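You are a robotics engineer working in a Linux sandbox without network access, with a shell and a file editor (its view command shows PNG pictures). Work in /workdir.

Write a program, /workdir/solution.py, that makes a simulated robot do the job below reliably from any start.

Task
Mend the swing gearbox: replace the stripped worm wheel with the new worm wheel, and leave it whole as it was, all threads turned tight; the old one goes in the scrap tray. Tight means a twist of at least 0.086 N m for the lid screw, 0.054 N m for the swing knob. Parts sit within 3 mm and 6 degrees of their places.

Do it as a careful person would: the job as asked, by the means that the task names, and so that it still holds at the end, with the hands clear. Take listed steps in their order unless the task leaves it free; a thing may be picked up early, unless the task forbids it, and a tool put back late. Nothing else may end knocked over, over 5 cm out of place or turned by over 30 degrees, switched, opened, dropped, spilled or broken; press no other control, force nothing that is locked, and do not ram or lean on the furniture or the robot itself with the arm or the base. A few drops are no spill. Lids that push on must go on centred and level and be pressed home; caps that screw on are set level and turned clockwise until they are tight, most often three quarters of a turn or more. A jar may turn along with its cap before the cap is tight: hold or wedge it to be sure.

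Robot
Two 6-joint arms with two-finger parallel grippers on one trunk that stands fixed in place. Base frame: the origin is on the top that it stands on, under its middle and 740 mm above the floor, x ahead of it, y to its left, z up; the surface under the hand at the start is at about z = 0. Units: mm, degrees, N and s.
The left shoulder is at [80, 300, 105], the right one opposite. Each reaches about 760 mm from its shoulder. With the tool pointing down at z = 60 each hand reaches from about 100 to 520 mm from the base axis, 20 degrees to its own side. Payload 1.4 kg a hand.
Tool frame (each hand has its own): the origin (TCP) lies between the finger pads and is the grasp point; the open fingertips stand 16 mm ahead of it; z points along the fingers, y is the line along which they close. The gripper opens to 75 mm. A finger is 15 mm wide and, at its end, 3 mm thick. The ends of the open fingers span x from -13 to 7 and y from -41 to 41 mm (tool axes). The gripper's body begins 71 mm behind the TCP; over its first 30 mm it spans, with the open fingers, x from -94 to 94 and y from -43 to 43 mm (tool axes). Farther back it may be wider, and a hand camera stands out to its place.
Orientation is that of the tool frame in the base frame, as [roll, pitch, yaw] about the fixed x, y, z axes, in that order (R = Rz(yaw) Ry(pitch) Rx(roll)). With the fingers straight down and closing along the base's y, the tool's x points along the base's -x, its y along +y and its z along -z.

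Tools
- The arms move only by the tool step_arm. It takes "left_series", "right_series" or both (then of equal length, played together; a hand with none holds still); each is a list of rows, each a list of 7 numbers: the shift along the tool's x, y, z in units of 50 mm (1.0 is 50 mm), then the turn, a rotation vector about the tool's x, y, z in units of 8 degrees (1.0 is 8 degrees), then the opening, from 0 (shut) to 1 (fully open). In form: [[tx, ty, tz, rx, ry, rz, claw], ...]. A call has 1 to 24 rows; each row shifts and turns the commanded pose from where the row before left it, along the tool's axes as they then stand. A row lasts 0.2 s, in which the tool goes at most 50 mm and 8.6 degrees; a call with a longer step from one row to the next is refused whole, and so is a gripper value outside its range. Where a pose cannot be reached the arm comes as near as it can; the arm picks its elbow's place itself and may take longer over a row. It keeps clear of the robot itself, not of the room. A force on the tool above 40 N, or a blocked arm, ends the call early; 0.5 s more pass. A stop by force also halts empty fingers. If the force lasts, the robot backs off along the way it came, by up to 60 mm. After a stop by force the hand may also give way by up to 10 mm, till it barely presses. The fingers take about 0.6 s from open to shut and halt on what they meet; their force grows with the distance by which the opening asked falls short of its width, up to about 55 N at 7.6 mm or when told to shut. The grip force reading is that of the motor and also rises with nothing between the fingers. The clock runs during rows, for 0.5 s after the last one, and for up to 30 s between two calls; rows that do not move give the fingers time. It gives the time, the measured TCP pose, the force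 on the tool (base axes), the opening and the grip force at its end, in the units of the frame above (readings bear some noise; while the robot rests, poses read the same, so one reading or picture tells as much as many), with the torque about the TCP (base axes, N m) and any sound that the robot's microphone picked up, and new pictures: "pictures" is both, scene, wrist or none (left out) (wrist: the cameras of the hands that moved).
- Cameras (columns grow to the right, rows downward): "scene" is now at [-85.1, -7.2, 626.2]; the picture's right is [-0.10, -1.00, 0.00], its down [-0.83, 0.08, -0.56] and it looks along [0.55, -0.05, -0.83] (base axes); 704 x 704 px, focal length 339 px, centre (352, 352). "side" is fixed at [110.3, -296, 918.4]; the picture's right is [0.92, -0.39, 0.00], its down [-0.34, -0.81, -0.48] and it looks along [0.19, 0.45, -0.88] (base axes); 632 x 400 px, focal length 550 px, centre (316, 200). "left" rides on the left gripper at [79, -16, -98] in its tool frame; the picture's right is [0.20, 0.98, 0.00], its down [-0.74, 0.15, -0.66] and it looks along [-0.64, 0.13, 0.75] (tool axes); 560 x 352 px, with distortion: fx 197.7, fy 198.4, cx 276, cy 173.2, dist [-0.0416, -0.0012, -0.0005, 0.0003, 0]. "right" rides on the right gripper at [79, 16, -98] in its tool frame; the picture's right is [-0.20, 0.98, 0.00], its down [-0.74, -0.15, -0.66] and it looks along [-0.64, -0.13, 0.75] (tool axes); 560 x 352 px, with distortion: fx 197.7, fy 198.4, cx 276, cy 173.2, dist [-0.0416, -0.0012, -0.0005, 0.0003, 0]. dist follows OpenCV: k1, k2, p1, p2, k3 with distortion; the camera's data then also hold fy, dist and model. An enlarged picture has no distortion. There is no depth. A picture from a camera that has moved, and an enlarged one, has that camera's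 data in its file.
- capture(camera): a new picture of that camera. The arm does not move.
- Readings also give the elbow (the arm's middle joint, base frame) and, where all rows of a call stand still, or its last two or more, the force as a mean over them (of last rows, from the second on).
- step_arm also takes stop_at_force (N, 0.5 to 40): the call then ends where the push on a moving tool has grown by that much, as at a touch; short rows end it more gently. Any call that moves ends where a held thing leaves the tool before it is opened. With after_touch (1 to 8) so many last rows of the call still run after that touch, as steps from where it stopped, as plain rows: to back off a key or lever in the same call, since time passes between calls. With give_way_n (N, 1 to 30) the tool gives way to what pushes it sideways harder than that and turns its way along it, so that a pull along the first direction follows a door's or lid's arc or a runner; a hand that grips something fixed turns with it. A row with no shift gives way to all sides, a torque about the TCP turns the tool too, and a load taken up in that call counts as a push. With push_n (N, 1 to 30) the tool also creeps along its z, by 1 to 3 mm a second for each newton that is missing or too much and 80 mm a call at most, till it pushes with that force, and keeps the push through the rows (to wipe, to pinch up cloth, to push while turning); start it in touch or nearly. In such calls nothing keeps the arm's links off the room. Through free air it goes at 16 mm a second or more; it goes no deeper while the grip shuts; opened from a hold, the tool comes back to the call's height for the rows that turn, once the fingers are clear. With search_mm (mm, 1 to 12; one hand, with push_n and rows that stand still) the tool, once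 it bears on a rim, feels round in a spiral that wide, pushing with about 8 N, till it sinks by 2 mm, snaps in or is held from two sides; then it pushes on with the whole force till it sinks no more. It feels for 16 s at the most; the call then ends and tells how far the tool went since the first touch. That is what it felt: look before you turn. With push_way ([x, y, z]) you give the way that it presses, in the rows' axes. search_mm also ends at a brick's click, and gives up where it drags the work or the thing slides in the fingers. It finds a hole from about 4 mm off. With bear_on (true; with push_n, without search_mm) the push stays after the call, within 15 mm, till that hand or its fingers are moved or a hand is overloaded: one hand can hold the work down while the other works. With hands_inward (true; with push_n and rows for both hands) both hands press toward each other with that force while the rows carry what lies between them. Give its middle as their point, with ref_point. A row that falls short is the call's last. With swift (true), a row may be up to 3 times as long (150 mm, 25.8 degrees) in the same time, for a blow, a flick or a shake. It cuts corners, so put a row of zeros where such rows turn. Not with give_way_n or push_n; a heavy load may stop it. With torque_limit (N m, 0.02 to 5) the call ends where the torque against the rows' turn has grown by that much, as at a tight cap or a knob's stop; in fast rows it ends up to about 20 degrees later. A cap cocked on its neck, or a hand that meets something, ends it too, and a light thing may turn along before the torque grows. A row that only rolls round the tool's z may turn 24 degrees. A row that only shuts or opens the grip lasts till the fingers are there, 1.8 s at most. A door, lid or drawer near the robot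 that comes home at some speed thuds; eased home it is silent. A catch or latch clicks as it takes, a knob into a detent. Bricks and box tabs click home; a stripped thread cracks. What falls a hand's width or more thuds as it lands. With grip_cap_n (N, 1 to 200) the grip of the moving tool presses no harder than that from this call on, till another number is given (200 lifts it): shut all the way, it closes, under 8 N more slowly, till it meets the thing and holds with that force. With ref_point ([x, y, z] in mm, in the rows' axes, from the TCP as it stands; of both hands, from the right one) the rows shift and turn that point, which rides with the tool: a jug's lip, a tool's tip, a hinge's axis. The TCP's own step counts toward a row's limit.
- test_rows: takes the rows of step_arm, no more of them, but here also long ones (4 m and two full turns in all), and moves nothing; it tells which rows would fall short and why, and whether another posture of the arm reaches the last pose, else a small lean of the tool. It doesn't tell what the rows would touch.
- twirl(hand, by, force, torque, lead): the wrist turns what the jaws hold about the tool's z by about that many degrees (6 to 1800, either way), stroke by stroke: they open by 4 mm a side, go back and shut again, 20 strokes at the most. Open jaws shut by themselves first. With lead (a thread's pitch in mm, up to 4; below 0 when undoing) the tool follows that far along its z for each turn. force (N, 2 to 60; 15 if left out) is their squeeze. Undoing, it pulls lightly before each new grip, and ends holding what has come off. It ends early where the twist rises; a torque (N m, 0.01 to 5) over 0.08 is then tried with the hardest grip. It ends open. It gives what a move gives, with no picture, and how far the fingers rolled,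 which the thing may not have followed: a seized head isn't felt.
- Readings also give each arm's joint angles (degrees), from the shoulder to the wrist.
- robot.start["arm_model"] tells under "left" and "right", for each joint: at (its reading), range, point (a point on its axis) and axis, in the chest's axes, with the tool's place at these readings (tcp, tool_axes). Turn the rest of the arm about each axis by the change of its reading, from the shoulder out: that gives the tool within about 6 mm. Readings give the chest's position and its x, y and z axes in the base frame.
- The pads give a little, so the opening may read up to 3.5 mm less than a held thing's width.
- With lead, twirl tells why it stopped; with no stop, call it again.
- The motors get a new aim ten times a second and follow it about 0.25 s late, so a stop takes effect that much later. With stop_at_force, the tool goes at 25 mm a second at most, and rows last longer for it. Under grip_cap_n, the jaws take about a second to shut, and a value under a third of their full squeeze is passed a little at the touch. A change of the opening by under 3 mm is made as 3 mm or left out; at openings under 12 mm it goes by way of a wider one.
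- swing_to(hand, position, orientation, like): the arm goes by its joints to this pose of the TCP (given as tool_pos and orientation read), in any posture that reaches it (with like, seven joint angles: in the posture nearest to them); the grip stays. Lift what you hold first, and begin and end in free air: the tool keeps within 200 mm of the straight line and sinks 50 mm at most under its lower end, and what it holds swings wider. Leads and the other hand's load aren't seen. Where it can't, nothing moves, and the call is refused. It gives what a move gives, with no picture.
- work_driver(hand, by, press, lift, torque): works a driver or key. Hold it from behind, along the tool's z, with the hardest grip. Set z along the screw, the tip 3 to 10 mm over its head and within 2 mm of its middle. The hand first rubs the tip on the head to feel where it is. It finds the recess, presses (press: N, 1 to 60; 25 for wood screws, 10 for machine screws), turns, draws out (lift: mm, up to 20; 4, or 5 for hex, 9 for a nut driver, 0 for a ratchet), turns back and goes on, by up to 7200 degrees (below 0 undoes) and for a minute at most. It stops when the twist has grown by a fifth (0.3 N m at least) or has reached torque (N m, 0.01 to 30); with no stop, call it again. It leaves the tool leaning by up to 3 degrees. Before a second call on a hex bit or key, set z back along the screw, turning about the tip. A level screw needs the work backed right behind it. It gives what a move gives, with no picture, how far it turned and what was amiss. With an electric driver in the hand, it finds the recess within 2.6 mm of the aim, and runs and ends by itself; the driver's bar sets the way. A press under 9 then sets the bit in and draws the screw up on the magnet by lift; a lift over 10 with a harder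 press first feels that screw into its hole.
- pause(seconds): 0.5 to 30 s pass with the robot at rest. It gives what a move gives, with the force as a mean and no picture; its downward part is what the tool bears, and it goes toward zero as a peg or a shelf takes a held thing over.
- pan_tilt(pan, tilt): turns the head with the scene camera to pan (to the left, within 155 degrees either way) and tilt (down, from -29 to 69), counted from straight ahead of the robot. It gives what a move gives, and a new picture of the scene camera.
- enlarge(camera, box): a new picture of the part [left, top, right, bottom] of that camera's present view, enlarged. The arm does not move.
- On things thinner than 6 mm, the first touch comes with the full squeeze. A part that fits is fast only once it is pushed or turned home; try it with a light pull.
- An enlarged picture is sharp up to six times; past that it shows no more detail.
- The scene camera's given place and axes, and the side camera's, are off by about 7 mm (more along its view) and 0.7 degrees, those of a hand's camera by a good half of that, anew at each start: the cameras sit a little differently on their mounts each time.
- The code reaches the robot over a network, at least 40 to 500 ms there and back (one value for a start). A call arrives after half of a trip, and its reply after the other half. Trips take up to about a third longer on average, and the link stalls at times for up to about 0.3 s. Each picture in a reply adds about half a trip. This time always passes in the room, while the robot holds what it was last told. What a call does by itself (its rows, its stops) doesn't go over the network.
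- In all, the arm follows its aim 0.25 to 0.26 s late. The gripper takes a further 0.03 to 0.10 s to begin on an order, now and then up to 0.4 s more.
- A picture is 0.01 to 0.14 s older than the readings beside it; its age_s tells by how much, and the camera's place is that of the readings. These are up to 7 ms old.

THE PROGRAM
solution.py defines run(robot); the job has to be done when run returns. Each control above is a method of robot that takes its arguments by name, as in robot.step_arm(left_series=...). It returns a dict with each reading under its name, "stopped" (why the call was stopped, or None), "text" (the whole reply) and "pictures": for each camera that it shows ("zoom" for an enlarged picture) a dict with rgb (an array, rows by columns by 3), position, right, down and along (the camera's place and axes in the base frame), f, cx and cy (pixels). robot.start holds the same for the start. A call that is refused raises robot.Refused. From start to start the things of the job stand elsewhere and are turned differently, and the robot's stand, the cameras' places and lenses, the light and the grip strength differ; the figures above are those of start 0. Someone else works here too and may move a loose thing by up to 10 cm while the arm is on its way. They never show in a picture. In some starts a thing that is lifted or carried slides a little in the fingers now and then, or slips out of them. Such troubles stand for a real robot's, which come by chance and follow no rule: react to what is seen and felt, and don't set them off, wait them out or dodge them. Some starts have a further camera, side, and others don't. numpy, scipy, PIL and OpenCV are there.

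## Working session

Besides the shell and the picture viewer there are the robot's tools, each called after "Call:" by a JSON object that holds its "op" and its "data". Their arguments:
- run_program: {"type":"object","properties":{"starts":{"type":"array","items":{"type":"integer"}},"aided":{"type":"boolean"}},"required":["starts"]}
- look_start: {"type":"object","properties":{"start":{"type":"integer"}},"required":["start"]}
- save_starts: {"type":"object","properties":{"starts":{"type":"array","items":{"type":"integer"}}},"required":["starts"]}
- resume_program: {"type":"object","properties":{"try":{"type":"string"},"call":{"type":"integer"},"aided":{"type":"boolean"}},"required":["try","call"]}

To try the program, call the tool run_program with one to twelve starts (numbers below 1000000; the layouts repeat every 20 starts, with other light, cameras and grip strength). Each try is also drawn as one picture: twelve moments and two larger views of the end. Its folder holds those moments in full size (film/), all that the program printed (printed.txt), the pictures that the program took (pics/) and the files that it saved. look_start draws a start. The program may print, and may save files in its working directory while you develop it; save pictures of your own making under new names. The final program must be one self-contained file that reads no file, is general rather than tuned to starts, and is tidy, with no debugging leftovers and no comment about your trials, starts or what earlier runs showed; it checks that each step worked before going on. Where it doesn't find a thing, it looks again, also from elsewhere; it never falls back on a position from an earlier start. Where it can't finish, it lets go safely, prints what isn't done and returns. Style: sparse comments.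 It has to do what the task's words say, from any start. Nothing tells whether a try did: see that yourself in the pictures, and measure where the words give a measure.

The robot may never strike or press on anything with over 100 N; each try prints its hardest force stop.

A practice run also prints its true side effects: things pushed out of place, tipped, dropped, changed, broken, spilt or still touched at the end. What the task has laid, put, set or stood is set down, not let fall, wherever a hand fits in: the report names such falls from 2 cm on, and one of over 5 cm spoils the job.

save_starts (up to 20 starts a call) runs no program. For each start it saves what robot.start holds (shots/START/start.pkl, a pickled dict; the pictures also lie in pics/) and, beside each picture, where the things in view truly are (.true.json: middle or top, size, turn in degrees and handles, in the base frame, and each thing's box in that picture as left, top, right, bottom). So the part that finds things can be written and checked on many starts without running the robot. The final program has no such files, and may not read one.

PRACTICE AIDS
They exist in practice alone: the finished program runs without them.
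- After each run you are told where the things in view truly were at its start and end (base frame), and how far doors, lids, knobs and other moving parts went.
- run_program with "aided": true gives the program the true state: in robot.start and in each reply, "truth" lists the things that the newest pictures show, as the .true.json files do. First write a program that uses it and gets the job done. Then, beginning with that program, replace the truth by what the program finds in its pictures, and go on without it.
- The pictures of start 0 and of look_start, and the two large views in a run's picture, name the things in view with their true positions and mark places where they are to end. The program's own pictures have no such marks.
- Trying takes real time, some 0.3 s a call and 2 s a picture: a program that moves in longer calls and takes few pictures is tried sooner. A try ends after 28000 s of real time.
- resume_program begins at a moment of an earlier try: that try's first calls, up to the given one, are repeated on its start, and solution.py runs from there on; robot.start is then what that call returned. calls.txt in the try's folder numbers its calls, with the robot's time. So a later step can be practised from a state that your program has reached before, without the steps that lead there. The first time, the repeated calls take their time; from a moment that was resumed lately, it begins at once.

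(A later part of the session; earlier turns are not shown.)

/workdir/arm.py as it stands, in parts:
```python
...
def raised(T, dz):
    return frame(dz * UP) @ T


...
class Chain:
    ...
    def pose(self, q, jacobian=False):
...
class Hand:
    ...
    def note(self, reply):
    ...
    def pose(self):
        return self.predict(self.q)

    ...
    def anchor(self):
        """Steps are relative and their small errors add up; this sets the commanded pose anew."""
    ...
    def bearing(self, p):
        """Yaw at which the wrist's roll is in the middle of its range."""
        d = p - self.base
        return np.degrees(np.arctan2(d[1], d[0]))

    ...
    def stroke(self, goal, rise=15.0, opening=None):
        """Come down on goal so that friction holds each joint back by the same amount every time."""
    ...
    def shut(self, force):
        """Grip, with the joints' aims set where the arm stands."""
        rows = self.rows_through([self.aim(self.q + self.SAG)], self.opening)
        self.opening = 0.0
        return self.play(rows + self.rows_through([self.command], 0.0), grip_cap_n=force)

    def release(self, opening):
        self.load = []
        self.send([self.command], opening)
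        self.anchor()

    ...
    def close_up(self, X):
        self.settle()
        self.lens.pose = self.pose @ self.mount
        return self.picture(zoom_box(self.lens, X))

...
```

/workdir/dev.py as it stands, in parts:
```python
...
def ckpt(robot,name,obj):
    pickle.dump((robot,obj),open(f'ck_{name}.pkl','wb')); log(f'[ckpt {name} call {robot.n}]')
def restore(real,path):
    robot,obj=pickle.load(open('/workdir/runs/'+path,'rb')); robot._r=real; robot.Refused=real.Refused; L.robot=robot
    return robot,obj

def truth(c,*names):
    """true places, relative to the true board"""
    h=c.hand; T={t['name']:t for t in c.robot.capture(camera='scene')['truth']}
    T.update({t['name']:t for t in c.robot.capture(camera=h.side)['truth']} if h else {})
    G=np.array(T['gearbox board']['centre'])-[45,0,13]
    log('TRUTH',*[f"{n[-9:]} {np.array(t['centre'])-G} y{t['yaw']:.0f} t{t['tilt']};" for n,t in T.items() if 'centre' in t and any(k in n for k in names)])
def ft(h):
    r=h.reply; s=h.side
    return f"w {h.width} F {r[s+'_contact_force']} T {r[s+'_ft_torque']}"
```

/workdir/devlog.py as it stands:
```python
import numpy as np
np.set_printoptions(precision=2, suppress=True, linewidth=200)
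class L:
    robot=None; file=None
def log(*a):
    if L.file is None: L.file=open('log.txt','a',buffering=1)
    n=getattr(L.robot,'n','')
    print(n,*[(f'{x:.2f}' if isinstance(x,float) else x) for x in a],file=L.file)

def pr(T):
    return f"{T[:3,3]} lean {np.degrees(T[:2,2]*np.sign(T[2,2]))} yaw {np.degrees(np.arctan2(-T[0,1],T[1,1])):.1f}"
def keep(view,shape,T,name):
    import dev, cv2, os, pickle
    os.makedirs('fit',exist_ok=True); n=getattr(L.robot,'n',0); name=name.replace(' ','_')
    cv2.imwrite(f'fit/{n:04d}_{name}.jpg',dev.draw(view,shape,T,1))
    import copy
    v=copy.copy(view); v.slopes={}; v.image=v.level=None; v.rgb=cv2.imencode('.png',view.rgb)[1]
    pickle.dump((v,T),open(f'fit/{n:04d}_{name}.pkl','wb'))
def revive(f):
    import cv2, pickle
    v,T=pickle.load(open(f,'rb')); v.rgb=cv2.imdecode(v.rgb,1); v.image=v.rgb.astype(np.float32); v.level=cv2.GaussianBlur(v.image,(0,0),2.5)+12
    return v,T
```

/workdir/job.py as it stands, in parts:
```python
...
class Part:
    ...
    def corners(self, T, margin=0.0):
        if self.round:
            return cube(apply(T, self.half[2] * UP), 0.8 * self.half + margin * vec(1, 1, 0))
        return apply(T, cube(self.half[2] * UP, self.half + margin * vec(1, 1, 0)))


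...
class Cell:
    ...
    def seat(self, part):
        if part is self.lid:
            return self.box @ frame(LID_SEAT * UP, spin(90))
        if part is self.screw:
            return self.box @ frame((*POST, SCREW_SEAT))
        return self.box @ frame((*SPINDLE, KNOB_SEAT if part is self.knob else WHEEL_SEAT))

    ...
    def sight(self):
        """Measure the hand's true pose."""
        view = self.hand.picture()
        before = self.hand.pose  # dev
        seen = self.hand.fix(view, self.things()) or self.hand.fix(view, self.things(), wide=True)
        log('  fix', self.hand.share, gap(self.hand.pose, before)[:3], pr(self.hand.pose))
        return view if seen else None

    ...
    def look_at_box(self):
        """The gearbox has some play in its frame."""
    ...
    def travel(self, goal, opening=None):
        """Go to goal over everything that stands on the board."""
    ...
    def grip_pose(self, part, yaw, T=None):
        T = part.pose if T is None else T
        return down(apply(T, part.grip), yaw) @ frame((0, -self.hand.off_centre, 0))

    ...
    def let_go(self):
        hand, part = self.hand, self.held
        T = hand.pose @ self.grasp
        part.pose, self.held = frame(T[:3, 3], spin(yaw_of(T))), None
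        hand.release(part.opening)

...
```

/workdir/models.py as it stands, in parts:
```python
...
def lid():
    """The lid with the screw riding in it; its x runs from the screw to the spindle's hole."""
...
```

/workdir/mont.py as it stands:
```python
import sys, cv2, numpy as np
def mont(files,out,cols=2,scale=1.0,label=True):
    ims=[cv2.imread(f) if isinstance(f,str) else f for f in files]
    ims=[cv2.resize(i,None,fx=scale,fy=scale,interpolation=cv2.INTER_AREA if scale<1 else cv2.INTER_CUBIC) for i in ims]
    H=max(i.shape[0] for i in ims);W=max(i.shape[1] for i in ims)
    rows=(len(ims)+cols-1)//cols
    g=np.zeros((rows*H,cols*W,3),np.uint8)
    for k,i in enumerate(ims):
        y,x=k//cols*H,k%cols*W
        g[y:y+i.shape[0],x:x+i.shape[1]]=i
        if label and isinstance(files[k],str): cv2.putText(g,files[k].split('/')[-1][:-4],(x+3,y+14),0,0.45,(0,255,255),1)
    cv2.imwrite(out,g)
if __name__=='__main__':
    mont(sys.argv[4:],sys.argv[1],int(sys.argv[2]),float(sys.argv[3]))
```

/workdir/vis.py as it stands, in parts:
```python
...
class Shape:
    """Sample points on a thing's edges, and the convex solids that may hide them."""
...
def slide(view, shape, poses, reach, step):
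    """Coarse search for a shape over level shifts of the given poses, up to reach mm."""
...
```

Call:
{"op": "resume_program", "data": {"try": "035_start7", "call": 508, "aided": true}}

```text
start 7: the program ran to its end; ended at 1017 s after 229 calls; force stops 0; side effects: gb lid is still touched; picture: runs/036_start7/film.png
truly, at the start (base frame, mm): new worm wheel middle [192.0, 71.0, 23.0], turned -81.0 degrees; gearbox lid middle [220.0, -95.0, 43.0], turned -90.0 degrees; lid screw middle [220.0, -133.0, 55.0], turned -90.0 degrees; swing knob middle [217.0, -71.0, 69.0], turned -90.0 degrees; scrap top [325.0, -19.0, 16.0], turned -46.0 degrees; gearbox leaflet middle [545.0, -95.0, 133.0], turned -90.0 degrees; gearbox board middle [265.0, -95.0, 13.0], turned -90.0 degrees; gearbox housing middle [220.0, -88.0, 40.0], turned -90.0 degrees; scrap tray middle [325.0, -19.0, 23.0], turned -46.0 degrees
truly, at the end (base frame, mm): crank gear middle [210.0, -95.0, 34.0], turned -87.0 degrees; new worm wheel middle [213.0, -71.0, 43.0], turned -88.0 degrees; gearbox lid middle [221.0, -92.0, 87.0], turned -90.0 degrees; lid screw middle [221.0, -130.0, 100.0], turned -45.0 degrees; swing knob middle [319.0, -143.0, 25.0], turned -30.0 degrees; stripped worm wheel middle [324.0, -17.0, 27.0], turned -96.0 degrees; scrap top [325.0, -19.0, 16.0], turned -46.0 degrees; gearbox housing middle [216.0, -88.0, 45.0], turned -90.0 degrees; gearbox board middle [265.0, -95.0, 13.0], turned -90.0 degrees; scrap tray middle [325.0, -19.0, 23.0], turned -46.0 degrees; gearbox leaflet middle [545.0, -95.0, 133.0], turned -90.0 degrees
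```

```bash
cd /workdir && cat runs/036_start7/log.txt | cut -c1-220
```

```text
511   fix 0.91 [-0.26  0.06 -0.19] [-5.57 25.64 97.57] lean [-0.49 -1.21] yaw 55.3
511   align [ 2.03 -0.46  1.22] [ 0.11 -0.14 -0.25]
515   fix 0.91 [-0.35 -0.03  0.02] [-3.9  26.28 97.88] lean [-0.72 -1.43] yaw 55.2
515   align [ 0.36 -1.09  0.92] [-0.11  0.09 -0.18]
519   fix 0.91 [ 0.19 -0.03 -0.13] [-3.43 25.82 97.05] lean [-0.34 -1.18] yaw 55.2
519   align [-0.11 -0.63  1.74] [ 0.15 -0.29 -0.16]
523   fix 0.90 [0.01 0.12 0.09] [-2.45 25.03 98.84] lean [-0.56 -1.33] yaw 54.7
523   align [-1.08  0.16 -0.05] [-0.01 -0.09  0.32]
527   fix 0.91 [ 0.07 -0.09  0.03] [-3.68 25.17 98.57] lean [-0.62 -1.23] yaw 55.2
527   align [0.14 0.02 0.23] [ 0.09 -0.01 -0.17]
529 sink 52 [-4.16 23.89 53.97] w 16.9 F [-0.7, -0.5, 1.6] T [-0.09, -0.03, -0.07] None
531 sink 23 [-3.74 23.69 26.19] w 16.9 F [-0.8, 0.2, 5.0] T [-0.03, -0.09, -0.07] None
535 TRUTH orm wheel [-3. 24. 37.] y-96 t0; x housing [ 0.  7. 40.] y-90 t0;
538   fix 0.90 [-1.14  0.14  0.1 ] [-3.76 24.19 90.46] lean [-0.45 -1.16] yaw 55.2
539   boxpose 0.91 [-0.52  0.49 -0.17] lean [-0.09  0.16] yaw -0.1
540 wheel 0.72 [-3.11 24.32 26.03] lean [0.08 0.19] yaw -0.1
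545   fix 0.94 [-0.15 -0.4   0.11] [  77.43 -164.83   64.28] lean [ 0.02 -0.04] yaw 89.5
546   look lid [  78.31 -161.07   11.76] lean [ 0.25 -0.88] yaw 90.1 0.67
549   fix 0.93 [ 0.28 -0.92  0.14] [  76.78 -169.36   31.52] lean [0.31 0.18] yaw 90.0
550   look lid [  78.48 -161.36   11.91] lean [ 0.3 -0.8] yaw 90.2 0.71
550   take [1.32 1.71 1.3 ] [ 0.18 -0.31  0.06]
554   fix 0.93 [-0.14  1.78  0.05] [  79.01 -166.99   33.76] lean [ 0.01 -0.11] yaw 90.3
555   look lid [  78.41 -161.5    12.18] lean [ 0.3  -0.76] yaw 90.4 0.59
555   take [-0.97 -0.79 -0.66] [-0.11 -0.01 -0.03]
559   fix 0.94 [ 0.06 -1.55  0.26] [  78.09 -168.76   34.72] lean [-0.27 -0.02] yaw 90.3
560   look lid [  78.41 -161.4    12.  ] lean [ 0.4  -0.74] yaw 90.3 0.66
560   take [-0.01  1.08 -1.8 ] [-0.02  0.27  0.1 ]
564   fix 0.93 [ 0.02  1.2  -0.18] [  77.72 -167.62   31.85] lean [ 0.02 -0.05] yaw 90.4
565   look lid [  78.45 -161.54   12.03] lean [ 0.45 -0.74] yaw 90.3 0.66
565   take [ 0.41 -0.19  1.1 ] [-0.05 -0.02 -0.11]
566   clasp lid 55.50 [  77.52 -167.81   31.84] lean [0.02 0.05] yaw 90.4
568   grasp lid 0.66 [ 0.07 -0.43 -0.07] [-0.09  0.03  0.28] [-6.21 -0.95 19.73] free 0.68 [-6.14 -1.04 19.64] [-0.1   0.06  0.45]
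571   grasp lid 0.75 [ 0.4   0.26 -0.17] [-0.11  0.14  0.07] [-5.82 -0.69 19.56] free 0.75 [-5.76 -0.63 19.5 ] [-0.36  0.18  0.06]
571 goal [-1.26 -5.12 94.62 90.22 -0.62 -0.2 ] 51.39
576   fix 0.93 [-0.11 -0.18  0.06] [ -1.19  -4.22 103.01] lean [0.14 0.1 ] yaw 90.4
577   boxpose 0.86 [-0.37  0.32 -0.04] lean [ 0.01 -0.05] yaw -0.0
578   grasp lid 0.72 [-0.83 -0.18  0.57] [-0.01 -1.47 -0.09] [-6.64 -0.88 20.13] free 0.72 [-6.69 -0.9  20.2 ] [ 0.05 -1.55 -0.1 ]
578 [ckpt lid_over call 578]
581   fix 0.93 [ 0.95 -0.12 -0.02] [-2.02 -2.98 74.93] lean [-0.19  1.84] yaw 90.3
581   align [ 0.72 -2.6   0.43] [-0.26 -0.02 -0.04]
585   fix 0.89 [-0.04 -0.07  0.12] [-1.49 -4.62 74.56] lean [-0.4   2.15] yaw 90.4
585   align [ 0.2  -0.97  0.8 ] [ 0.06  0.18 -0.13]
589   fix 0.88 [-0.01 -0.29 -0.07] [-0.27 -5.8  74.26] lean [-0.22  2.17] yaw 90.1
589   align [-1.02  0.21  1.1 ] [0.07 0.01 0.11]
593   fix 0.88 [ 0.3   0.19 -0.21] [-0.66 -6.01 75.88] lean [-0.19  2.06] yaw 89.9
593   align [-0.63  0.43 -0.52] [-0.04 -0.01  0.32]
597   fix 0.89 [ 0.14 -0.14  0.13] [-2.17 -6.77 75.02] lean [-0.01  2.11] yaw 90.4
597   align [0.87 1.19 0.34] [ 0.02 -0.21 -0.18]
601   fix 0.89 [-0.45  0.17 -0.12] [-1.34 -5.64 75.22] lean [0.   2.17] yaw 90.3
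601   align [0.05 0.05 0.13] [ 0.08 -0.22 -0.08]
602   grasp lid 0.79 [-0.04 -0.01  0.04] [ 0.02 -0.46 -0.1 ] [-6.68 -0.89 20.17] free 0.81 [-6.74 -0.9  20.23] [ 0.04 -0.51 -0.13]
605   fix 0.93 [-0.   -0.18 -0.1 ] [-1.26 -4.16 64.27] lean [-0.41  2.43] yaw 90.2
605   align [-0.04 -1.3   0.17] [-0.12  0.22 -0.07]
609   fix 0.93 [-0.16 -0.44 -0.15] [-1.48 -5.23 63.41] lean [-0.24  2.56] yaw 90.3
609   align [ 0.17 -0.23  1.03] [ 0.01  0.04 -0.16]
611 sink (0, 0, 0) 39 [-0.42  0.51 39.76] lean [-0.1  -0.04] yaw 90.2 w 55.5 F [-0.2, 0.9, 1.9] T [-0.09, -0.01, -0.04] None
613 sink (0, 0, 0) 35 [-0.2   0.65 36.29] lean [-0.2  -0.15] yaw 90.2 w 55.5 F [-0.5, -0.6, 2.9] T [-0.07, -0.06, -0.01] None
615 sink (0, 0, 0) 30 [-1.03  0.37 32.09] lean [ 0.06 -0.07] yaw 90.1 w 55.5 F [-0.7, 1.0, 4.3] T [0.16, 0.06, -0.05] None
616   fix 0.91 [0.06 0.4  0.1 ] [-1.88 -5.04 52.63] lean [-0.16  2.42] yaw 90.3
616 [-0.97  0.79 32.2 ] lean [ 0.03 -0.13] yaw 90.1
618 TRUTH arbox lid [-1.  1. 43.] y-90 t0; lid screw [ -1. -38.  58.] y-49 t0; x housing [ 0.  7. 40.] y-90 t0;
621   fix 0.94 [ 0.3   0.27 -0.24] [-0.86 -4.2  58.1 ] lean [-0.16  2.39] yaw 90.3
623 TRUTH arbox lid [ 0.  2. 48.] y-90 t0; lid screw [  0. -36.  61.] y-49 t2; x housing [ 0.  8. 41.] y-90 t2;
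623 w 55.5 F [-0.8, 0.3, -5.8] T [0.04, -0.02, -0.01]
627   fix 0.93 [-1.36  0.54  0.47] [-0.22 -2.51 94.48] lean [-0.28  2.32] yaw 90.2
628   boxpose 0.34 [-0.83  0.58  0.01] lean [-0.03  0.05] yaw -0.1
629   grasp lid 0.81 [ 0.68 -0.1  -0.5 ] [-0.06  0.12  0.01] [-6.01 -0.99 19.67] free 0.88 [-5.92 -0.94 19.56] [-0.25  0.18 -0.  ]
632   fix 0.89 [ 0.83 -0.79 -0.29] [-0.01 -4.47 74.24] lean [-0.09  2.31] yaw 89.8
632   align [-0.21 -0.38  0.66] [-0.12 -0.14  0.42]
633   grasp lid 0.75 [0.01 0.01 0.13] [-0.04  0.02  0.01] [-6.   -0.98 19.8 ] free 0.77 [-6.   -0.96 19.81] [-0.14  0.03 -0.  ]
636   fix 0.93 [ 0.01 -0.03  0.13] [-0.35 -5.3  64.82] lean [-0.33  2.35] yaw 90.3
636   align [ 0.11  0.46 -0.8 ] [-0.05  0.02 -0.07]
638 sink (1.2, 0, 0) 39 [ 0.54  0.29 39.49] lean [ 0.08 -0.29] yaw 90.1 w 55.5 F [-1.3, 0.3, 0.4] T [-0.06, -0.03, -0.07] None
640 sink (1.2, 0, 0) 35 [-0.41 -1.15 35.79] lean [0.25 0.03] yaw 90.0 w 55.5 F [-0.7, 0.9, 2.3] T [-0.02, 0.02, -0.05] None
642 sink (1.2, 0, 0) 30 [-0.21 -0.69 32.56] lean [ 0.17 -0.17] yaw 90.1 w 55.5 F [0.4, -1.0, 2.8] T [0.0, 0.02, -0.01] None
643   fix 0.94 [ 0.2  -0.23 -0.09] [-1.01 -6.15 52.48] lean [-0.12  2.24] yaw 90.2
643 [-0.01 -0.93 32.47] lean [ 0.18 -0.17] yaw 90.0
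645 TRUTH arbox lid [ 0.  0. 43.] y-90 t0; lid screw [  0. -38.  58.] y-49 t0; x housing [ 0.  7. 40.] y-90 t0;
648   fix 0.93 [-0.36  0.75  0.12] [-1.35 -4.35 59.42] lean [-0.09  2.31] yaw 90.3
650 TRUTH arbox lid [ 0.  2. 51.] y-90 t0; lid screw [ -1. -37.  63.] y-49 t0; x housing [ 0.  8. 40.] y-90 t0;
650 w 55.5 F [0.1, -1.5, -4.5] T [0.04, 0.05, 0.04]
654   fix 0.93 [-0.15 -0.59  0.26] [-0.7  -3.22 97.5 ] lean [-0.11  2.29] yaw 90.4
655   boxpose 0.92 [-0.57  0.39 -0.04] lean [ 0.   -0.04] yaw 0.0
656   grasp lid 0.77 [-0.45  0.26  0.05] [ 0.05 -0.02 -0.02] [-6.45 -0.72 19.84] free 0.77 [-6.46 -0.75 19.86] [ 0.14 -0.03 -0.01]
659   fix 0.89 [ 0.67  0.43 -0.12] [-1.03 -8.69 74.99] lean [-0.2   2.78] yaw 90.0
659   align [-0.32  1.97  0.11] [ 0.36 -0.04  0.17]
663   fix 0.89 [-0.18 -0.25 -0.04] [-0.95 -7.08 75.56] lean [-0.34  2.33] yaw 90.3
663   align [-0.41  0.36 -0.46] [-0.1   0.09 -0.12]
664   grasp lid 0.76 [-0.31 -0.14  0.23] [ 0.05 -0.14 -0.03] [-6.76 -0.87 20.07] free 0.75 [-6.84 -0.89 20.15] [ 0.15 -0.19 -0.03]
667   fix 0.94 [ 0.09  0.05 -0.14] [-1.02 -6.89 65.13] lean [-0.18  2.57] yaw 90.0
667   align [-0.47 -0.08 -0.78] [ 0.01 -0.    0.18]
669 sink (0, -1.5, 0) 39 [ 0.27 -0.77 40.17] lean [-0.01  0.02] yaw 90.1 w 55.5 F [-0.7, 1.0, 3.0] T [-0.1, -0.01, -0.07] None
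671 sink (0, -1.5, 0) 35 [-0.15 -0.61 36.41] lean [ 0.   -0.18] yaw 90.1 w 55.5 F [0.0, -0.2, 1.8] T [-0.07, -0.01, -0.05] None
673 sink (0, -1.5, 0) 30 [-0.16 -0.27 32.16] lean [ 0.01 -0.38] yaw 90.2 w 55.5 F [0.5, -0.2, 4.0] T [0.16, 0.04, -0.09] None
674   fix 0.93 [ 0.06 -0.04  0.09] [-0.99 -6.3  52.57] lean [-0.19  2.18] yaw 90.3
674 [-0.1  -0.3  32.26] lean [ 0.01 -0.38] yaw 90.2
676 TRUTH arbox lid [ 0.  0. 43.] y-90 t0; lid screw [  1. -34.  61.] y-35 t24; x housing [ 0.  7. 40.] y-90 t0;
679   fix 0.94 [-0.57  0.73  0.04] [-0.51 -4.76 60.14] lean [-0.13  2.26] yaw 90.3
681 TRUTH arbox lid [ 1.  1. 50.] y-90 t0; lid screw [  0. -36.  63.] y-44 t4; x housing [ 0.  8. 42.] y-90 t4;
681 w 55.5 F [-1.0, -1.8, -3.3] T [0.05, -0.04, 0.07]
685   fix 0.93 [-0.73  0.26  0.12] [ 0.36 -3.65 96.28] lean [-0.12  2.29] yaw 90.3
686   boxpose 0.39 [-0.69  0.17  0.  ] lean [-0. -0.] yaw -0.1
687   grasp lid 0.82 [ 0.49  0.28 -0.38] [-0.07  0.07 -0.02] [-6.27 -0.59 19.69] free 0.84 [-6.2  -0.54 19.6 ] [-0.25  0.11 -0.03]
690   fix 0.90 [ 0.79 -1.3  -0.3 ] [-1.53 -4.58 73.36] lean [-0.32  2.26] yaw 91.4
690   align [-0.57 -0.47  1.58] [-0.23  0.01  0.22]
694   fix 0.89 [-0.89  0.94  0.12] [-1.71 -4.57 73.58] lean [-0.13  2.22] yaw 91.6
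694   align [-0.39 -0.48  1.37] [-0.27 -0.2   0.03]
698   fix 0.90 [-0.11  0.24  0.05] [-1.8  -4.71 74.7 ] lean [-0.45  2.48] yaw 91.7
698   align [-0.3  -0.35  0.24] [-0.    0.12 -0.04]
699   grasp lid 0.80 [ 0.59 -0.22  0.06] [-0.07 -0.01  0.01] [-5.68 -0.81 19.75] free 0.85 [-5.67 -0.77 19.74] [-0.21  0.01 -0.01]
702   fix 0.93 [-0.2  -0.26 -0.06] [-3.11 -5.95 65.22] lean [-0.3   2.57] yaw 91.7
702   align [ 0.76  1.49 -1.25] [ 0.07 -0.09 -0.04]
706   fix 0.94 [ 1.37 -0.63  0.01] [-3.44 -5.12 64.5 ] lean [-0.34  2.97] yaw 91.7
706   align [ 1.09  0.65 -0.52] [ 0.47 -0.06 -0.03]
710   fix 0.93 [0.12 0.14 0.04] [-3.17 -4.7  64.02] lean [-0.06  2.86] yaw 91.7
710   align [ 0.82  0.24 -0.04] [ 0.37 -0.33  0.01]
714   fix 0.91 [ 0.1  -0.38 -0.04] [-0.75 -4.54 66.88] lean [-0.79  2.24] yaw 91.6
714   align [-1.6   0.08 -2.91] [-0.25  0.39  0.08]
718   fix 0.93 [ 0.03 -0.02  0.12] [-1.36 -3.96 67.03] lean [-0.54  2.36] yaw 91.8
718   align [-0.99 -0.5  -3.05] [-0.13  0.13 -0.17]
721   fix 0.92 [ 0.15  0.02 -0.08] [-1.49 -4.23 66.68] lean [-0.61  2.24] yaw 91.5
721   align [-0.86 -0.23 -2.7 ] [-0.25  0.22  0.17]
723 sink (-1, 0, 1.5) 39 [-0.68  0.58 46.64] lean [-0.41 -0.46] yaw 91.6 w 55.5 F [1.9, 2.5, 14.7] T [0.21, 0.36, -0.08] None
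724   fix 0.89 [ 0.31 -0.29  0.1 ] [-1.28 -4.7  66.67] lean [-0.83  2.04] yaw 91.7
724 [-0.35  0.29 46.74] lean [-0.44 -0.45] yaw 91.5
726 TRUTH arbox lid [ 0.  1. 57.] y-88 t1; lid screw [  1. -37.  69.] y-44 t1; x housing [-5.  7. 45.] y-90 t13;
729   fix 0.90 [ 0.03  0.08 -0.1 ] [-0.79 -5.17 66.87] lean [-0.94  2.21] yaw 90.6
731 TRUTH arbox lid [ 0.  1. 57.] y-90 t1; lid screw [  0. -37.  69.] y-45 t1; x housing [-4.  7. 45.] y-91 t13;
731 w 55.5 F [-3.4, -2.8, 5.4] T [0.06, 0.14, 0.17]
735   fix 0.90 [-0.46  0.29 -0.18] [-0.46 -2.66 97.17] lean [-0.49  2.73] yaw 90.6
736   boxpose 0.42 [-0.66  0.73 -0.  ] lean [0. 0.] yaw -0.2
737   grasp lid 0.78 [-0.6  -0.11  0.2 ] [-0.02 -0.38 -0.1 ] [-6.28 -0.92 19.95] free 0.77 [-6.33 -0.9  20.  ] [-0.04 -0.41 -0.11]
```

```bash
cd /workdir && python3 mont.py pics/m.png 2 1.2 runs/036_start7/fit/0577_boxpose.jpg runs/036_start7/fit/0628_boxpose.jpg runs/036_start7/fit/0686_boxpose.jpg runs/036_start7/fit/0736_boxpose.jpg runs/036_start7/fit/0540_wheel.jpg runs/036_start7/fit/0602_held_lid.jpg
```

```text
(no output)
```

View /workdir/pics/m.png

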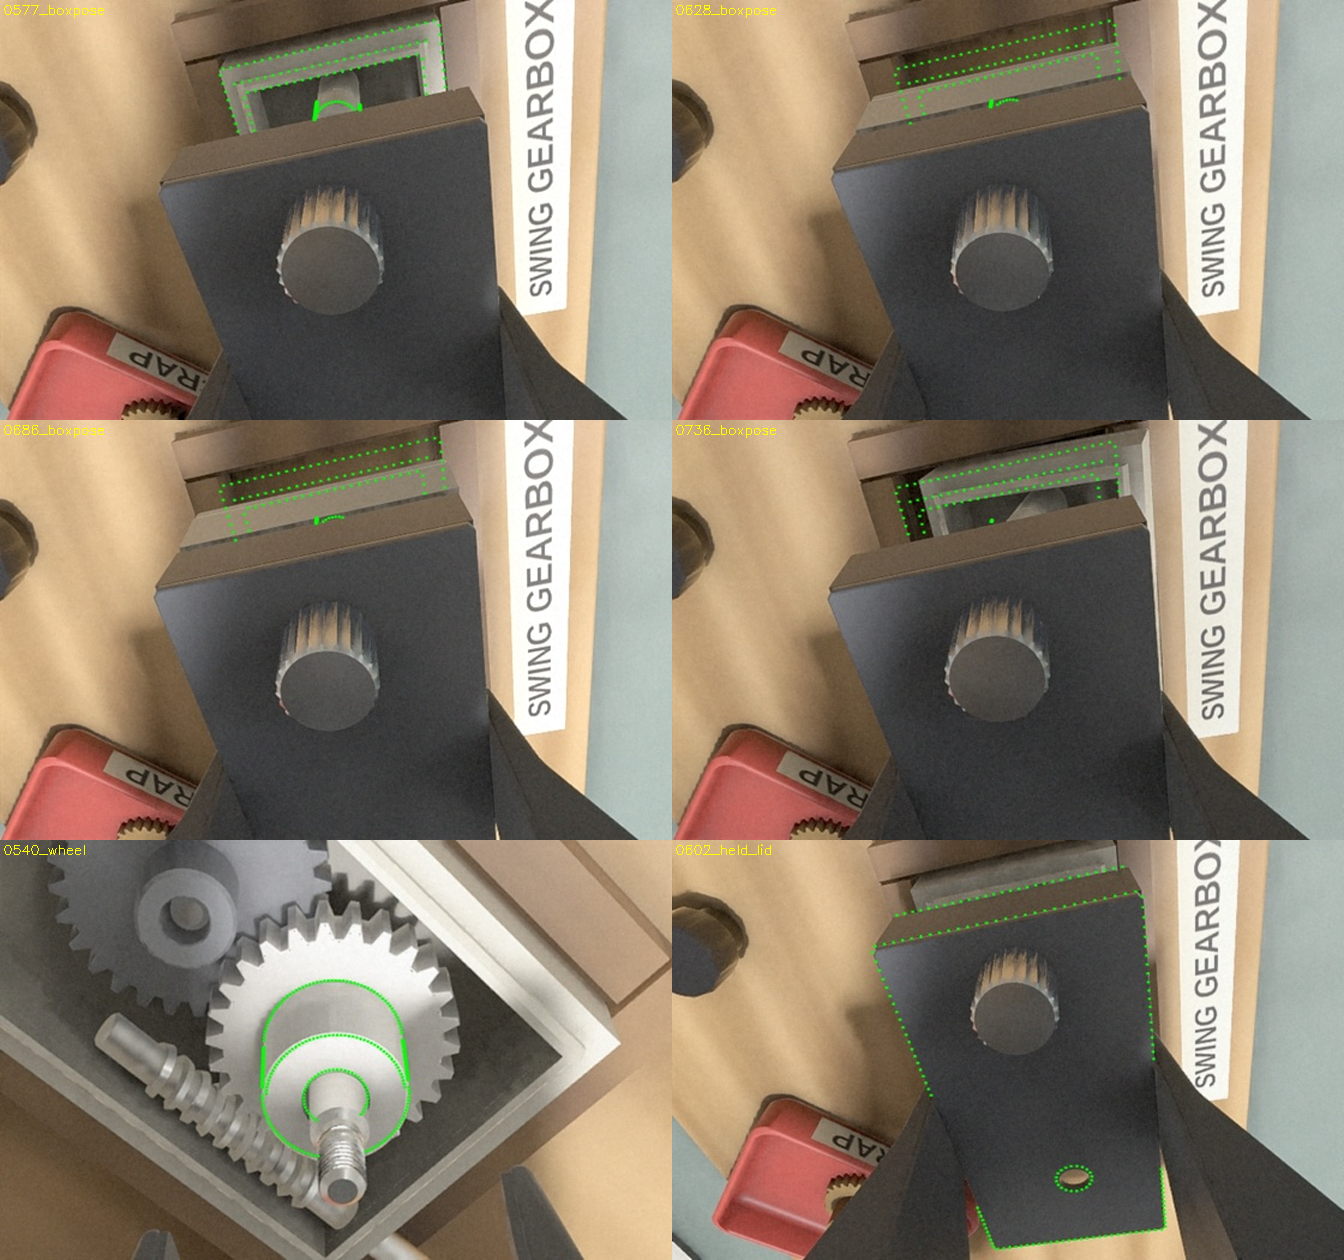

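```bash
cd /workdir; stat -c '%y %n' runs/036_start7/solution.py runs/036_start7/fit/* | sed -n '1,3p;$p'; stat -c '%y %n' runs/024_start*/log.txt runs/024_start*/film.png; head -5 runs/036_start7/calls.txt; ls runs/036_start7/pics | wc -l; cat runs/036_start7/printed.txt | head
```

```text
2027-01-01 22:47:27.892124116 +0000 runs/036_start7/solution.py
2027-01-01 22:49:14.846936386 +0000 runs/036_start7/fit/0539_boxpose.jpg
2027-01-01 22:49:14.854943622 +0000 runs/036_start7/fit/0539_boxpose.pkl
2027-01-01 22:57:19.973133175 +0000 runs/036_start7/fit/0737_held_lid.pkl
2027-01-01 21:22:13.456842299 +0000 runs/024_start0/log.txt
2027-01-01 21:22:02.816082948 +0000 runs/024_start1/log.txt
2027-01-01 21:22:14.656062644 +0000 runs/024_start11/log.txt
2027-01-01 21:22:02.392062126 +0000 runs/024_start13/log.txt
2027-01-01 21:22:14.993369948 +0000 runs/024_start4/log.txt
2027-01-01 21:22:15.214775747 +0000 runs/024_start5/log.txt
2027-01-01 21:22:02.129111167 +0000 runs/024_start8/log.txt
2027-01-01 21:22:02.795011823 +0000 runs/024_start9/log.txt
1970-01-01 00:00:00.000000000 +0000 runs/024_start0/film.png
1970-01-01 00:00:00.000000000 +0000 runs/024_start1/film.png
1970-01-01 00:00:00.000000000 +0000 runs/024_start11/film.png
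1970-01-01 00:00:00.000000000 +0000 runs/024_start13/film.png
1970-01-01 00:00:00.000000000 +0000 runs/024_start4/film.png
1970-01-01 00:00:00.000000000 +0000 runs/024_start5/film.png
1970-01-01 00:00:00.000000000 +0000 runs/024_start8/film.png
1970-01-01 00:00:00.000000000 +0000 runs/024_start9/film.png
1 0.2 s enlarge
2 0.6 s enlarge
3 1.0 s enlarge
4 1.4 s enlarge
5 1.8 s enlarge
176
```

```bash
cd /workdir && for r in 025 029 033 034; do echo "== $r"; cat runs/${r}_start7/solution.py; done; grep -l "tighten\|torque" runs/*/solution.py
```

```text
== 025
import sys
sys.path.insert(0,'/workdir')
from job import *
from dev import *
def run(real):
    robot=Counted(real); c=Cell(robot); c.begin(); c.use('right'); h=c.hand
    truth(c,'new','tray')
    k=c.knob; b=h.bearing(k.pose[:3,3])
    c.travel(down((0,-20,125),b)); c.sight(); c.look(c.lid); c.box=c.lid.pose@inv(c.seat(c.lid)); k.pose=c.seat(k)
    c.take(k,b-90)
    for i in range(14):
        ctr=(h.pose@c.grasp)[:3,3]
        c.turn(ctr,180,k.pitch/2); log('turn',i,pr(h.pose),ft(h))
        if i>=10:
            T=h.pose; h.go(raised(T,6),step=2); v=c.sight(); c.box_lift(v,SPINDLE); c.check_grasp(); truth(c,'knob','housing')
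            ckpt(robot,f'k{i}',c)
            if c.box_lift(v,SPINDLE)<1.5: break
            h.go(T,step=2)
        c.let_go(); k.pose=raised(c.seat(k),(i+1)*k.pitch/2)
        goal=c.grip_pose(k,b-90); h.go(raised(goal,8)); h.stroke(goal,6); log('miss',gap(goal,h.pose)[:3])
        c.clasp(k)
    h.go(raised(h.pose,14),step=3); v=c.sight(); c.box_lift(v,SPINDLE); c.check_grasp(); truth(c,'knob','housing')
    ckpt(robot,'knob_off',c)
== 029
import sys
sys.path.insert(0,'/workdir')
from job import *
from dev import *
def run(real):
    robot,c=restore(real,'025_start7/ck_knob_off.pkl'); h=c.hand
    for p in c.parts: p.opening=min(p.width+18,OPEN)
    c.screw.shape=screw()
    for p in c.parts: p.seated=p in (c.screw,c.lid,c.old)
    c.old.pose=c.seat(c.old)
    for x in c.hands.values(): x.settled=False; x.off_centre=0.0
    c.check_grasp()
    c.put(c.free_spot(c.knob)); c.sight(); c.look(c.knob); truth(c,'knob')
    k=c.screw; k.pose=c.seat(k); b=h.bearing(k.pose[:3,3])
    c.take(k,b-90)
    for i in range(12):
        c.turn(180,k.pitch/2); log('turn',i,pr(h.pose@c.grasp),ft(h))
        if i>=7:
            T=h.pose; h.go(raised(T,6),step=2); v=c.sight(); lift=c.box_lift(v,POST); c.check_grasp(); truth(c,'screw','housing')
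            h.go(T,step=2)
            if lift<1.2: break
        c.regrip(raised(c.seat(k),(i+1)*k.pitch/2),b-90)
    c.let_go(); k.pose=None; h.go(raised(h.pose,25),step=8); truth(c,'screw','housing')
    ckpt(robot,'screw_free',c)
    c.take(c.lid); c.lid.seated=False; c.check_grasp()
    for dz in (6,8,14,18):
        h.go(raised(h.pose,dz),step=3); v=c.sight(); c.box_lift(v,(0,0)); c.check_grasp(); truth(c,'lid','housing')
    ckpt(robot,'lid_up',c)
    c.put(c.free_spot(c.lid)); c.sight(); c.look(c.lid); truth(c,'lid','knob')
    ckpt(robot,'lid_parked',c)
== 033
import sys
sys.path.insert(0,'/workdir')
from job import *
from dev import *
def run(real):
    robot,c=restore(real,'029_start7/ck_screw_free.pkl'); h=c.hand; k=c.screw
    b=h.bearing(vec(*POST,0))
    def sy():
        s={t['name']:t for t in robot.capture(camera='right')['truth']}['lid screw']
        return int(s['yaw']),int(s['centre'][2]),s['tilt']
    def hz():
        T={t['name']:t for t in robot.capture(camera='scene')['truth']}
        return T['gearbox housing']['centre'][2],T['gearbox housing']['tilt'],T['gearbox lid']['centre'][2]
    def grab(part,yaw):
        g=c.grip_pose(part,yaw); c.travel(raised(g,30),part.opening); h.stroke(g,10); h.stroke(g,10); c.clasp(part)
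    def lidtest():
        c.let_go(); k.pose=None; c.lid.pose=c.seat(c.lid); grab(c.lid,90); T=h.pose; h.go(raised(T,11),step=2); r=hz(); h.go(raised(T,-2),step=2); c.let_go()
        return 'CAUGHT' if r[0]>40 or r[1]>1 else 'free',r
    def start():
        k.pose=raised(c.seat(k),3.4); grab(k,b-30)
    start(); h.shut(45); a=sy(); c.turn(50); print('hard ccw',a,sy(),lidtest())
    for name in ('plain','small','regrip','regrip ccw','lift2','lift4','cw5','cw12'):
        start(); a=sy(); c.turn(-(15 if name=='small' else 60),-1); c.turn(150 if name!='small' else 100,-0.5); a2=sy()
        if name.startswith('regrip'):
            c.regrip(raised(c.seat(k),3.4),b-60)
            if 'ccw' in name: c.turn(90,-1)
        if name.startswith('lift'):
            T=h.pose; h.go(raised(T,3+int(name[4:])),step=1.5); a2=(a2,sy()); h.go(raised(T,-1),step=1.5)
        if name.startswith('cw'): c.turn(-int(name[2:]))
        print(name,a,a2,sy(),lidtest())
== 034
import sys
sys.path.insert(0,'/workdir')
from job import *
from dev import *
def run(real):
    robot,c=restore(real,'029_start7/ck_screw_free.pkl'); h=c.hand; k=c.screw
    b=h.bearing(vec(*POST,0))
    def shot(name,scene=False):
        c.sight(); v=h.close_up(cube(36*UP,(32,56,14))); v.covers+=c.things(c.lid,c.old); keep(v,*c.box_model(),name)
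        if scene:
            v=c.head.zoom(cube(36*UP,60)); keep(v,housing(),c.box,name+'_scene')
        truth(c,'housing','lid')
    def lift(dz):
        z=h.pose[2,3]+dz; T=h.pose
        for i in range(3):
            if z-h.pose[2,3]>0.7: h.go(raised(T,z-T[2,3]+(z-h.pose[2,3])*(i>0)),step=2); h.settle()
        return T
    k.pose=raised(c.seat(k),3.4); c.take(k,b+80); T=lift(7); shot('screw_caught'); h.go(raised(T,-2),step=2); c.let_go(); k.pose=None
    c.take(c.lid); c.lid.seated=False; T=lift(9); shot('lid_caught',True); h.go(raised(T,-2),step=2); c.let_go(); c.lid.seated=True; c.lid.pose=c.seat(c.lid)
    k.pose=raised(c.seat(k),3.4); c.take(k,b-30); c.turn(-50,-1); c.turn(160,-0.5); T=lift(7); shot('screw_free'); h.go(raised(T,-2),step=2)
    c.regrip(raised(c.seat(k),3.4),b-30); c.turn(-50,-1); c.turn(160,-0.5); c.let_go(); k.pose=None
    c.take(c.lid); c.lid.seated=False; T=lift(9); shot('lid_free9',True); lift(6); shot('lid_free15',True); lift(28); shot('lid_free43')
    c.check_grasp()
    c.put(c.free_spot(c.lid)); c.sight(); c.look(c.lid); truth(c,'lid','knob')
    ckpt(robot,'lid_parked',c)
    c.take(c.old); c.old.seated=False; c.check_grasp(); ckpt(robot,'old_gripped',c)
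    for dz in (7,12,12,14):
        lift(dz); shot('wheel'); log(ft(h)); c.check_grasp(); truth(c,'stripped')
    ckpt(robot,'old_up',c)
runs/008_start0/solution.py
runs/011_start7/solution.py
runs/015_start7/solution.py
runs/020_start7/solution.py
runs/022_start7/solution.py
runs/023_start7/solution.py
```

```bash
cd /workdir && head -75 runs/025_start7/log.txt | cut -c1-200
```

```text
1 board 0.89
3 spot scrap tray [105.58  73.16  11.86] lean [0.44 0.49] yaw 133.5 0.68
5 spot new worm wheel [-28.12 166.06  12.  ] lean [ 0.13 -0.07] yaw -0.0 0.78
11 calib [(array([-3.27,  2.83,  1.13]), 0.97), (array([-3.27,  2.83,  1.3 ]), 0.95)]
12 ready True [ -25.61 -148.33  141.79] lean [-5.03 -1.65] yaw 16.8 0.98
14 TRUTH orm wheel [-28. 166.  23.] y-81 t0; crap tray [105.  76.  23.] y-46 t0;
16   fix 0.89 [-2.11  2.98 -4.27] [ -3.9  -18.57 119.74] lean [0.27 0.76] yaw 54.9
17   look lid [ 0.07 -0.09 32.69] lean [0.2  0.04] yaw 90.0 0.63
20   fix 0.91 [-0.66  1.   -0.09] [ -2.7   24.84 117.47] lean [-0.57 -0.22] yaw -34.1
21   look swing knob [-3.01 23.88 55.93] lean [ 0.09 -0.04] yaw -0.0 0.59
23   fix 0.92 [ 1.7  -0.64 -0.24] [-1.89 22.68 84.12] lean [-0.4   0.12] yaw -35.3
24   look swing knob [-2.78 24.11 55.67] lean [ 0.11 -0.19] yaw -0.0 0.63
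24   take [-0.83  1.34  0.55] [0.12 0.4  0.39]
27   fix 0.92 [-1.31  0.78 -0.1 ] [-2.2  24.39 84.72] lean [0.33 0.02] yaw -34.7
28   look swing knob [-2.76 23.76 55.63] lean [ 0.02 -0.16] yaw -0.0 0.66
28   take [-0.55 -0.71 -0.09] [ 0.02 -0.33 -0.22]
31   fix 0.92 [ 1.4  -1.3  -0.01] [-2.29 23.93 84.34] lean [-0.46 -0.26] yaw -34.9
32   look swing knob [-2.88 23.92 55.49] lean [-0.04 -0.14] yaw -0.0 0.64
32   take [-0.6  -0.07  0.15] [-0.26  0.46 -0.03]
33   clasp swing knob 22.00 [-2.19 24.02 84.38] lean [-0.52 -0.34] yaw -34.9
35 turn 0 [-2.81 25.39 84.93] lean [ 0.13 -0.13] yaw 143.6 w 21.9 F [1.4, 3.8, 1.0] T [0.11, -0.07, -0.06]
39 miss [-0.44  0.49 -1.52]
40   clasp swing knob 21.90 [-2.19 23.32 87.38] lean [-0.06  0.19] yaw -35.0
42 turn 1 [-3.7  25.19 87.9 ] lean [-0.35 -0.45] yaw 143.8 w 21.9 F [3.6, 3.4, 2.7] T [-0.09, 0.03, -0.09]
46 miss [0.69 0.24 1.1 ]
47   clasp swing knob 22.00 [-3.31 25.02 85.1 ] lean [-0.13  0.03] yaw -34.8
49 turn 2 [-1.65 24.89 85.47] lean [-0.02 -0.59] yaw 144.1 w 22.0 F [2.5, 4.4, 1.8] T [-0.04, -0.08, -0.07]
53 miss [-1.68  0.67 -0.89]
54   clasp swing knob 21.90 [-0.95 23.07 87.51] lean [-0.1  -0.07] yaw -35.1
56 turn 3 [-3.34 24.86 88.4 ] lean [-0.3  -0.05] yaw 143.5 w 21.9 F [3.8, 3.9, 0.9] T [0.07, -0.03, -0.13]
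60 miss [ 1.54 -1.27 -0.06]
61   clasp swing knob 22.00 [-4.63 24.84 87.36] lean [ 0.06 -0.22] yaw -35.0
63 turn 4 [-1.19 23.57 87.77] lean [-0.08  0.05] yaw 143.8 w 22.0 F [3.3, 3.7, 0.7] T [0.06, -0.06, -0.08]
67 miss [-0.7   0.54  1.17]
68   clasp swing knob 22.00 [-2.83 23.94 86.45] lean [0.01 0.15] yaw -34.8
70 turn 5 [-2.68 24.86 86.67] lean [-0.37 -0.63] yaw 144.0 w 22.0 F [3.2, 4.8, 2.4] T [-0.05, 0.0, -0.11]
74 miss [-0.86  0.89 -1.13]
75   clasp swing knob 22.00 [-2.19 22.97 89.17] lean [ 0.04 -0.08] yaw -35.2
77 turn 6 [-3.24 24.67 89.82] lean [-0.45 -0.48] yaw 143.6 w 22.0 F [2.3, 4.3, 2.1] T [-0.05, 0.03, -0.05]
81 miss [ 0.18 -0.91  0.28]
82   clasp swing knob 22.00 [-2.99 24.44 87.  ] lean [0.05 0.06] yaw -34.6
84 turn 7 [-2.6  24.33 87.26] lean [-0.36 -0.44] yaw 144.1 w 22.0 F [3.4, 3.9, 1.6] T [0.03, 0.01, -0.09]
88 miss [2.03 0.91 1.02]
89   clasp swing knob 22.00 [-3.03 23.9  87.76] lean [-0.61 -0.26] yaw -35.1
91 turn 8 [-1.31 24.11 88.74] lean [0.26 0.11] yaw 143.4 w 22.0 F [2.8, 4.2, 0.9] T [0.08, -0.04, -0.14]
95 miss [-0.47 -0.23  0.16]
96   clasp swing knob 22.00 [-2.77 23.87 89.29] lean [ 0.4  -0.02] yaw -34.9
98 turn 9 [-3.07 24.96 89.81] lean [-0.57 -0.23] yaw 143.9 w 22.0 F [2.5, 4.2, 1.9] T [0.01, -0.05, -0.03]
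102 miss [-0.19  0.39 -0.4 ]
103   clasp swing knob 22.00 [-2.11 23.02 90.36] lean [-0.17  0.02] yaw -35.0
105 turn 10 [-3.67 24.86 91.  ] lean [-0.39 -0.28] yaw 144.3 w 22.0 F [3.1, 3.7, 0.7] T [0.0, -0.04, -0.05]
107   fix 0.85 [-0.97 -1.14  0.03] [-4.9  24.11 93.09] lean [-0.03  0.07] yaw 144.7
107   box 2.18 0.72 [-0.42  0.05 34.7 ] lean [-0.82 -0.51] yaw 89.8
108   grasp swing knob 0.90 [-0.39 -0.97  1.11] [ 0.03 -0.08 -0.  ] [ 0.82 -0.97 30.63]
110 TRUTH wing knob [-4. 24. 76.] y86 t0; x housing [-1.  7. 42.] y-90 t0;
110 [ckpt k10 call 110]
110   box 2.18 0.72 [-0.42  0.05 34.7 ] lean [-0.82 -0.51] yaw 89.8
115 miss [ 0.32 -1.88  0.71]
116   clasp swing knob 22.00 [-5.15 24.8  89.86] lean [0.35 0.17] yaw -35.0
118 turn 11 [-3.19 22.67 90.03] lean [-0.07 -0.11] yaw 143.8 w 22.0 F [2.8, 4.2, 1.4] T [0.03, -0.05, -0.09]
120   fix 0.83 [ 0.23 -0.26  0.17] [-3.73 22.87 93.3 ] lean [-0.03 -0.06] yaw 144.7
120   box 2.72 0.67 [-0.27 -0.2  35.21] lean [-0.64 -0.53] yaw 89.4
121   grasp swing knob 0.22 [0.06 0.25 0.4 ] [ 0.08  0.23 -0.  ] [-2.42  0.25 28.94]
123 TRUTH wing knob [-3. 24. 77.] y-94 t0; x housing [ 0.  7. 43.] y-90 t0;
123 [ckpt k11 call 123]
123   box 2.72 0.67 [-0.27 -0.2  35.21] lean [-0.64 -0.53] yaw 89.4
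128 miss [-1.42  1.8  -0.91]
129   clasp swing knob 22.00 [-1.94 21.97 91.76] lean [0.04 0.01] yaw -35.1
131 turn 12 [-4.68 24.2  92.57] lean [-0.21 -0.03] yaw 143.7 w 22.0 F [2.2, 4.6, 1.1] T [0.03, -0.07, -0.05]
133   fix 0.85 [-1.01  0.61 -0.16] [-4.79 25.03 97.  ] lean [0.   0.08] yaw 144.6
133   box -0.50 0.77 [-0.16 -0.03 31.9 ] lean [-0.96 -0.79] yaw 89.7
134   grasp swing knob 0.88 [-0.25 -1.03  0.64] [ 0.01  0.07 -0.  ] [ 1.6  -1.03 30.62]
136 TRUTH wing knob [-3. 25. 80.] y84 t0; x housing [ 0.  7. 40.] y-90 t0;
136 [ckpt k12 call 136]
136   box -0.50 0.77 [-0.16 -0.03 31.9 ] lean [-0.96 -0.79] yaw 89.7
```

```bash
cd /workdir && cat >> dev.py <<'EOF'
def rejoin(real,path,n):
    """restore a checkpoint, then take up the readings of a later call"""
    robot,c=restore(real,path); robot.n=n; h=c.hand
    h.command=None; h.note(real.start); h.command=h.read
    return robot,c
def shot(c,X,name,shape=None,T=None):
    v=c.hand.close_up(X); keep(v,shape or Shape(),np.eye(4) if T is None else T,name); return v
EOF
cat > solution.py <<'EOF'
import sys
sys.path.insert(0,'/workdir')
from job import *
from dev import *
def run(real):
    robot,c=rejoin(real,'036_start7/ck_lid_over.pkl',674); h=c.hand
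    c.let_go(); c.lid.pose,c.lid.seated=c.seat(c.lid),True; k=c.screw; k.pose=raised(c.seat(k),3.4)
    b=h.bearing(k.pose[:3,3])
    def see():
        c.sight(); v=h.close_up(k.corners(k.pose,10)); 
        T=slide(v,k.shape,[k.pose],9,0.5)[0]; T,sh,_=fit(v,k.shape,T,(1.5,1.5,0.3,.3,.3,.1)); keep(v,k.shape,T,'screw')
        S,s2,_=fit(v,k.shape,k.pose,(0.8,0.8,0.3,.3,.3,.1),reach=5)
        log('screw',sh,T[:3,3],'nominal',s2,S[:3,3]); truth(c,'screw','lid','housing')
    c.travel(raised(c.grip_pose(k,b),28),45); h.anchor(); c.sight(); c.look_at_box(); see()
    ckpt(robot,'tipped',c)
    for yaw in (b-45,b+45,b-45,b+45):
        g=c.grip_pose(k,yaw); h.go(raised(g,15)); h.stroke(g,10); h.stroke(g,6); c.sight(); log('miss',gap(g,h.pose)[:3]); h.shut(8); log(ft(h)); truth(c,'screw'); h.release(45); h.go(raised(g,20)); see()
    ckpt(robot,'squeezed',c)
EOF
```

```text
(no output)
```

Call:
{"op": "resume_program", "data": {"try": "036_start7", "call": 674, "aided": true}}

```text
start 7: the program ran to its end; ended at 1047 s after 84 calls; force stops 0; side effects: none; picture: runs/037_start7/film.png
truly, at the start (base frame, mm): new worm wheel middle [192.0, 71.0, 23.0], turned -81.0 degrees; gearbox lid middle [220.0, -95.0, 43.0], turned -90.0 degrees; lid screw middle [220.0, -133.0, 55.0], turned -90.0 degrees; swing knob middle [217.0, -71.0, 69.0], turned -90.0 degrees; scrap top [325.0, -19.0, 16.0], turned -46.0 degrees; gearbox leaflet middle [545.0, -95.0, 133.0], turned -90.0 degrees; gearbox board middle [265.0, -95.0, 13.0], turned -90.0 degrees; gearbox housing middle [220.0, -88.0, 40.0], turned -90.0 degrees; scrap tray middle [325.0, -19.0, 23.0], turned -46.0 degrees
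truly, at the end (base frame, mm): gearbox lid middle [221.0, -94.0, 43.0], turned -90.0 degrees; lid screw middle [220.0, -133.0, 58.0], turned -43.0 degrees; swing knob middle [319.0, -143.0, 25.0], turned -30.0 degrees; stripped worm wheel middle [324.0, -17.0, 27.0], turned -96.0 degrees; scrap top [325.0, -19.0, 16.0], turned -46.0 degrees; gearbox housing middle [220.0, -88.0, 40.0], turned -90.0 degrees; gearbox board middle [265.0, -95.0, 13.0], turned -90.0 degrees; scrap tray middle [325.0, -19.0, 23.0], turned -46.0 degrees; gearbox leaflet middle [545.0, -95.0, 133.0], turned -90.0 degrees
```

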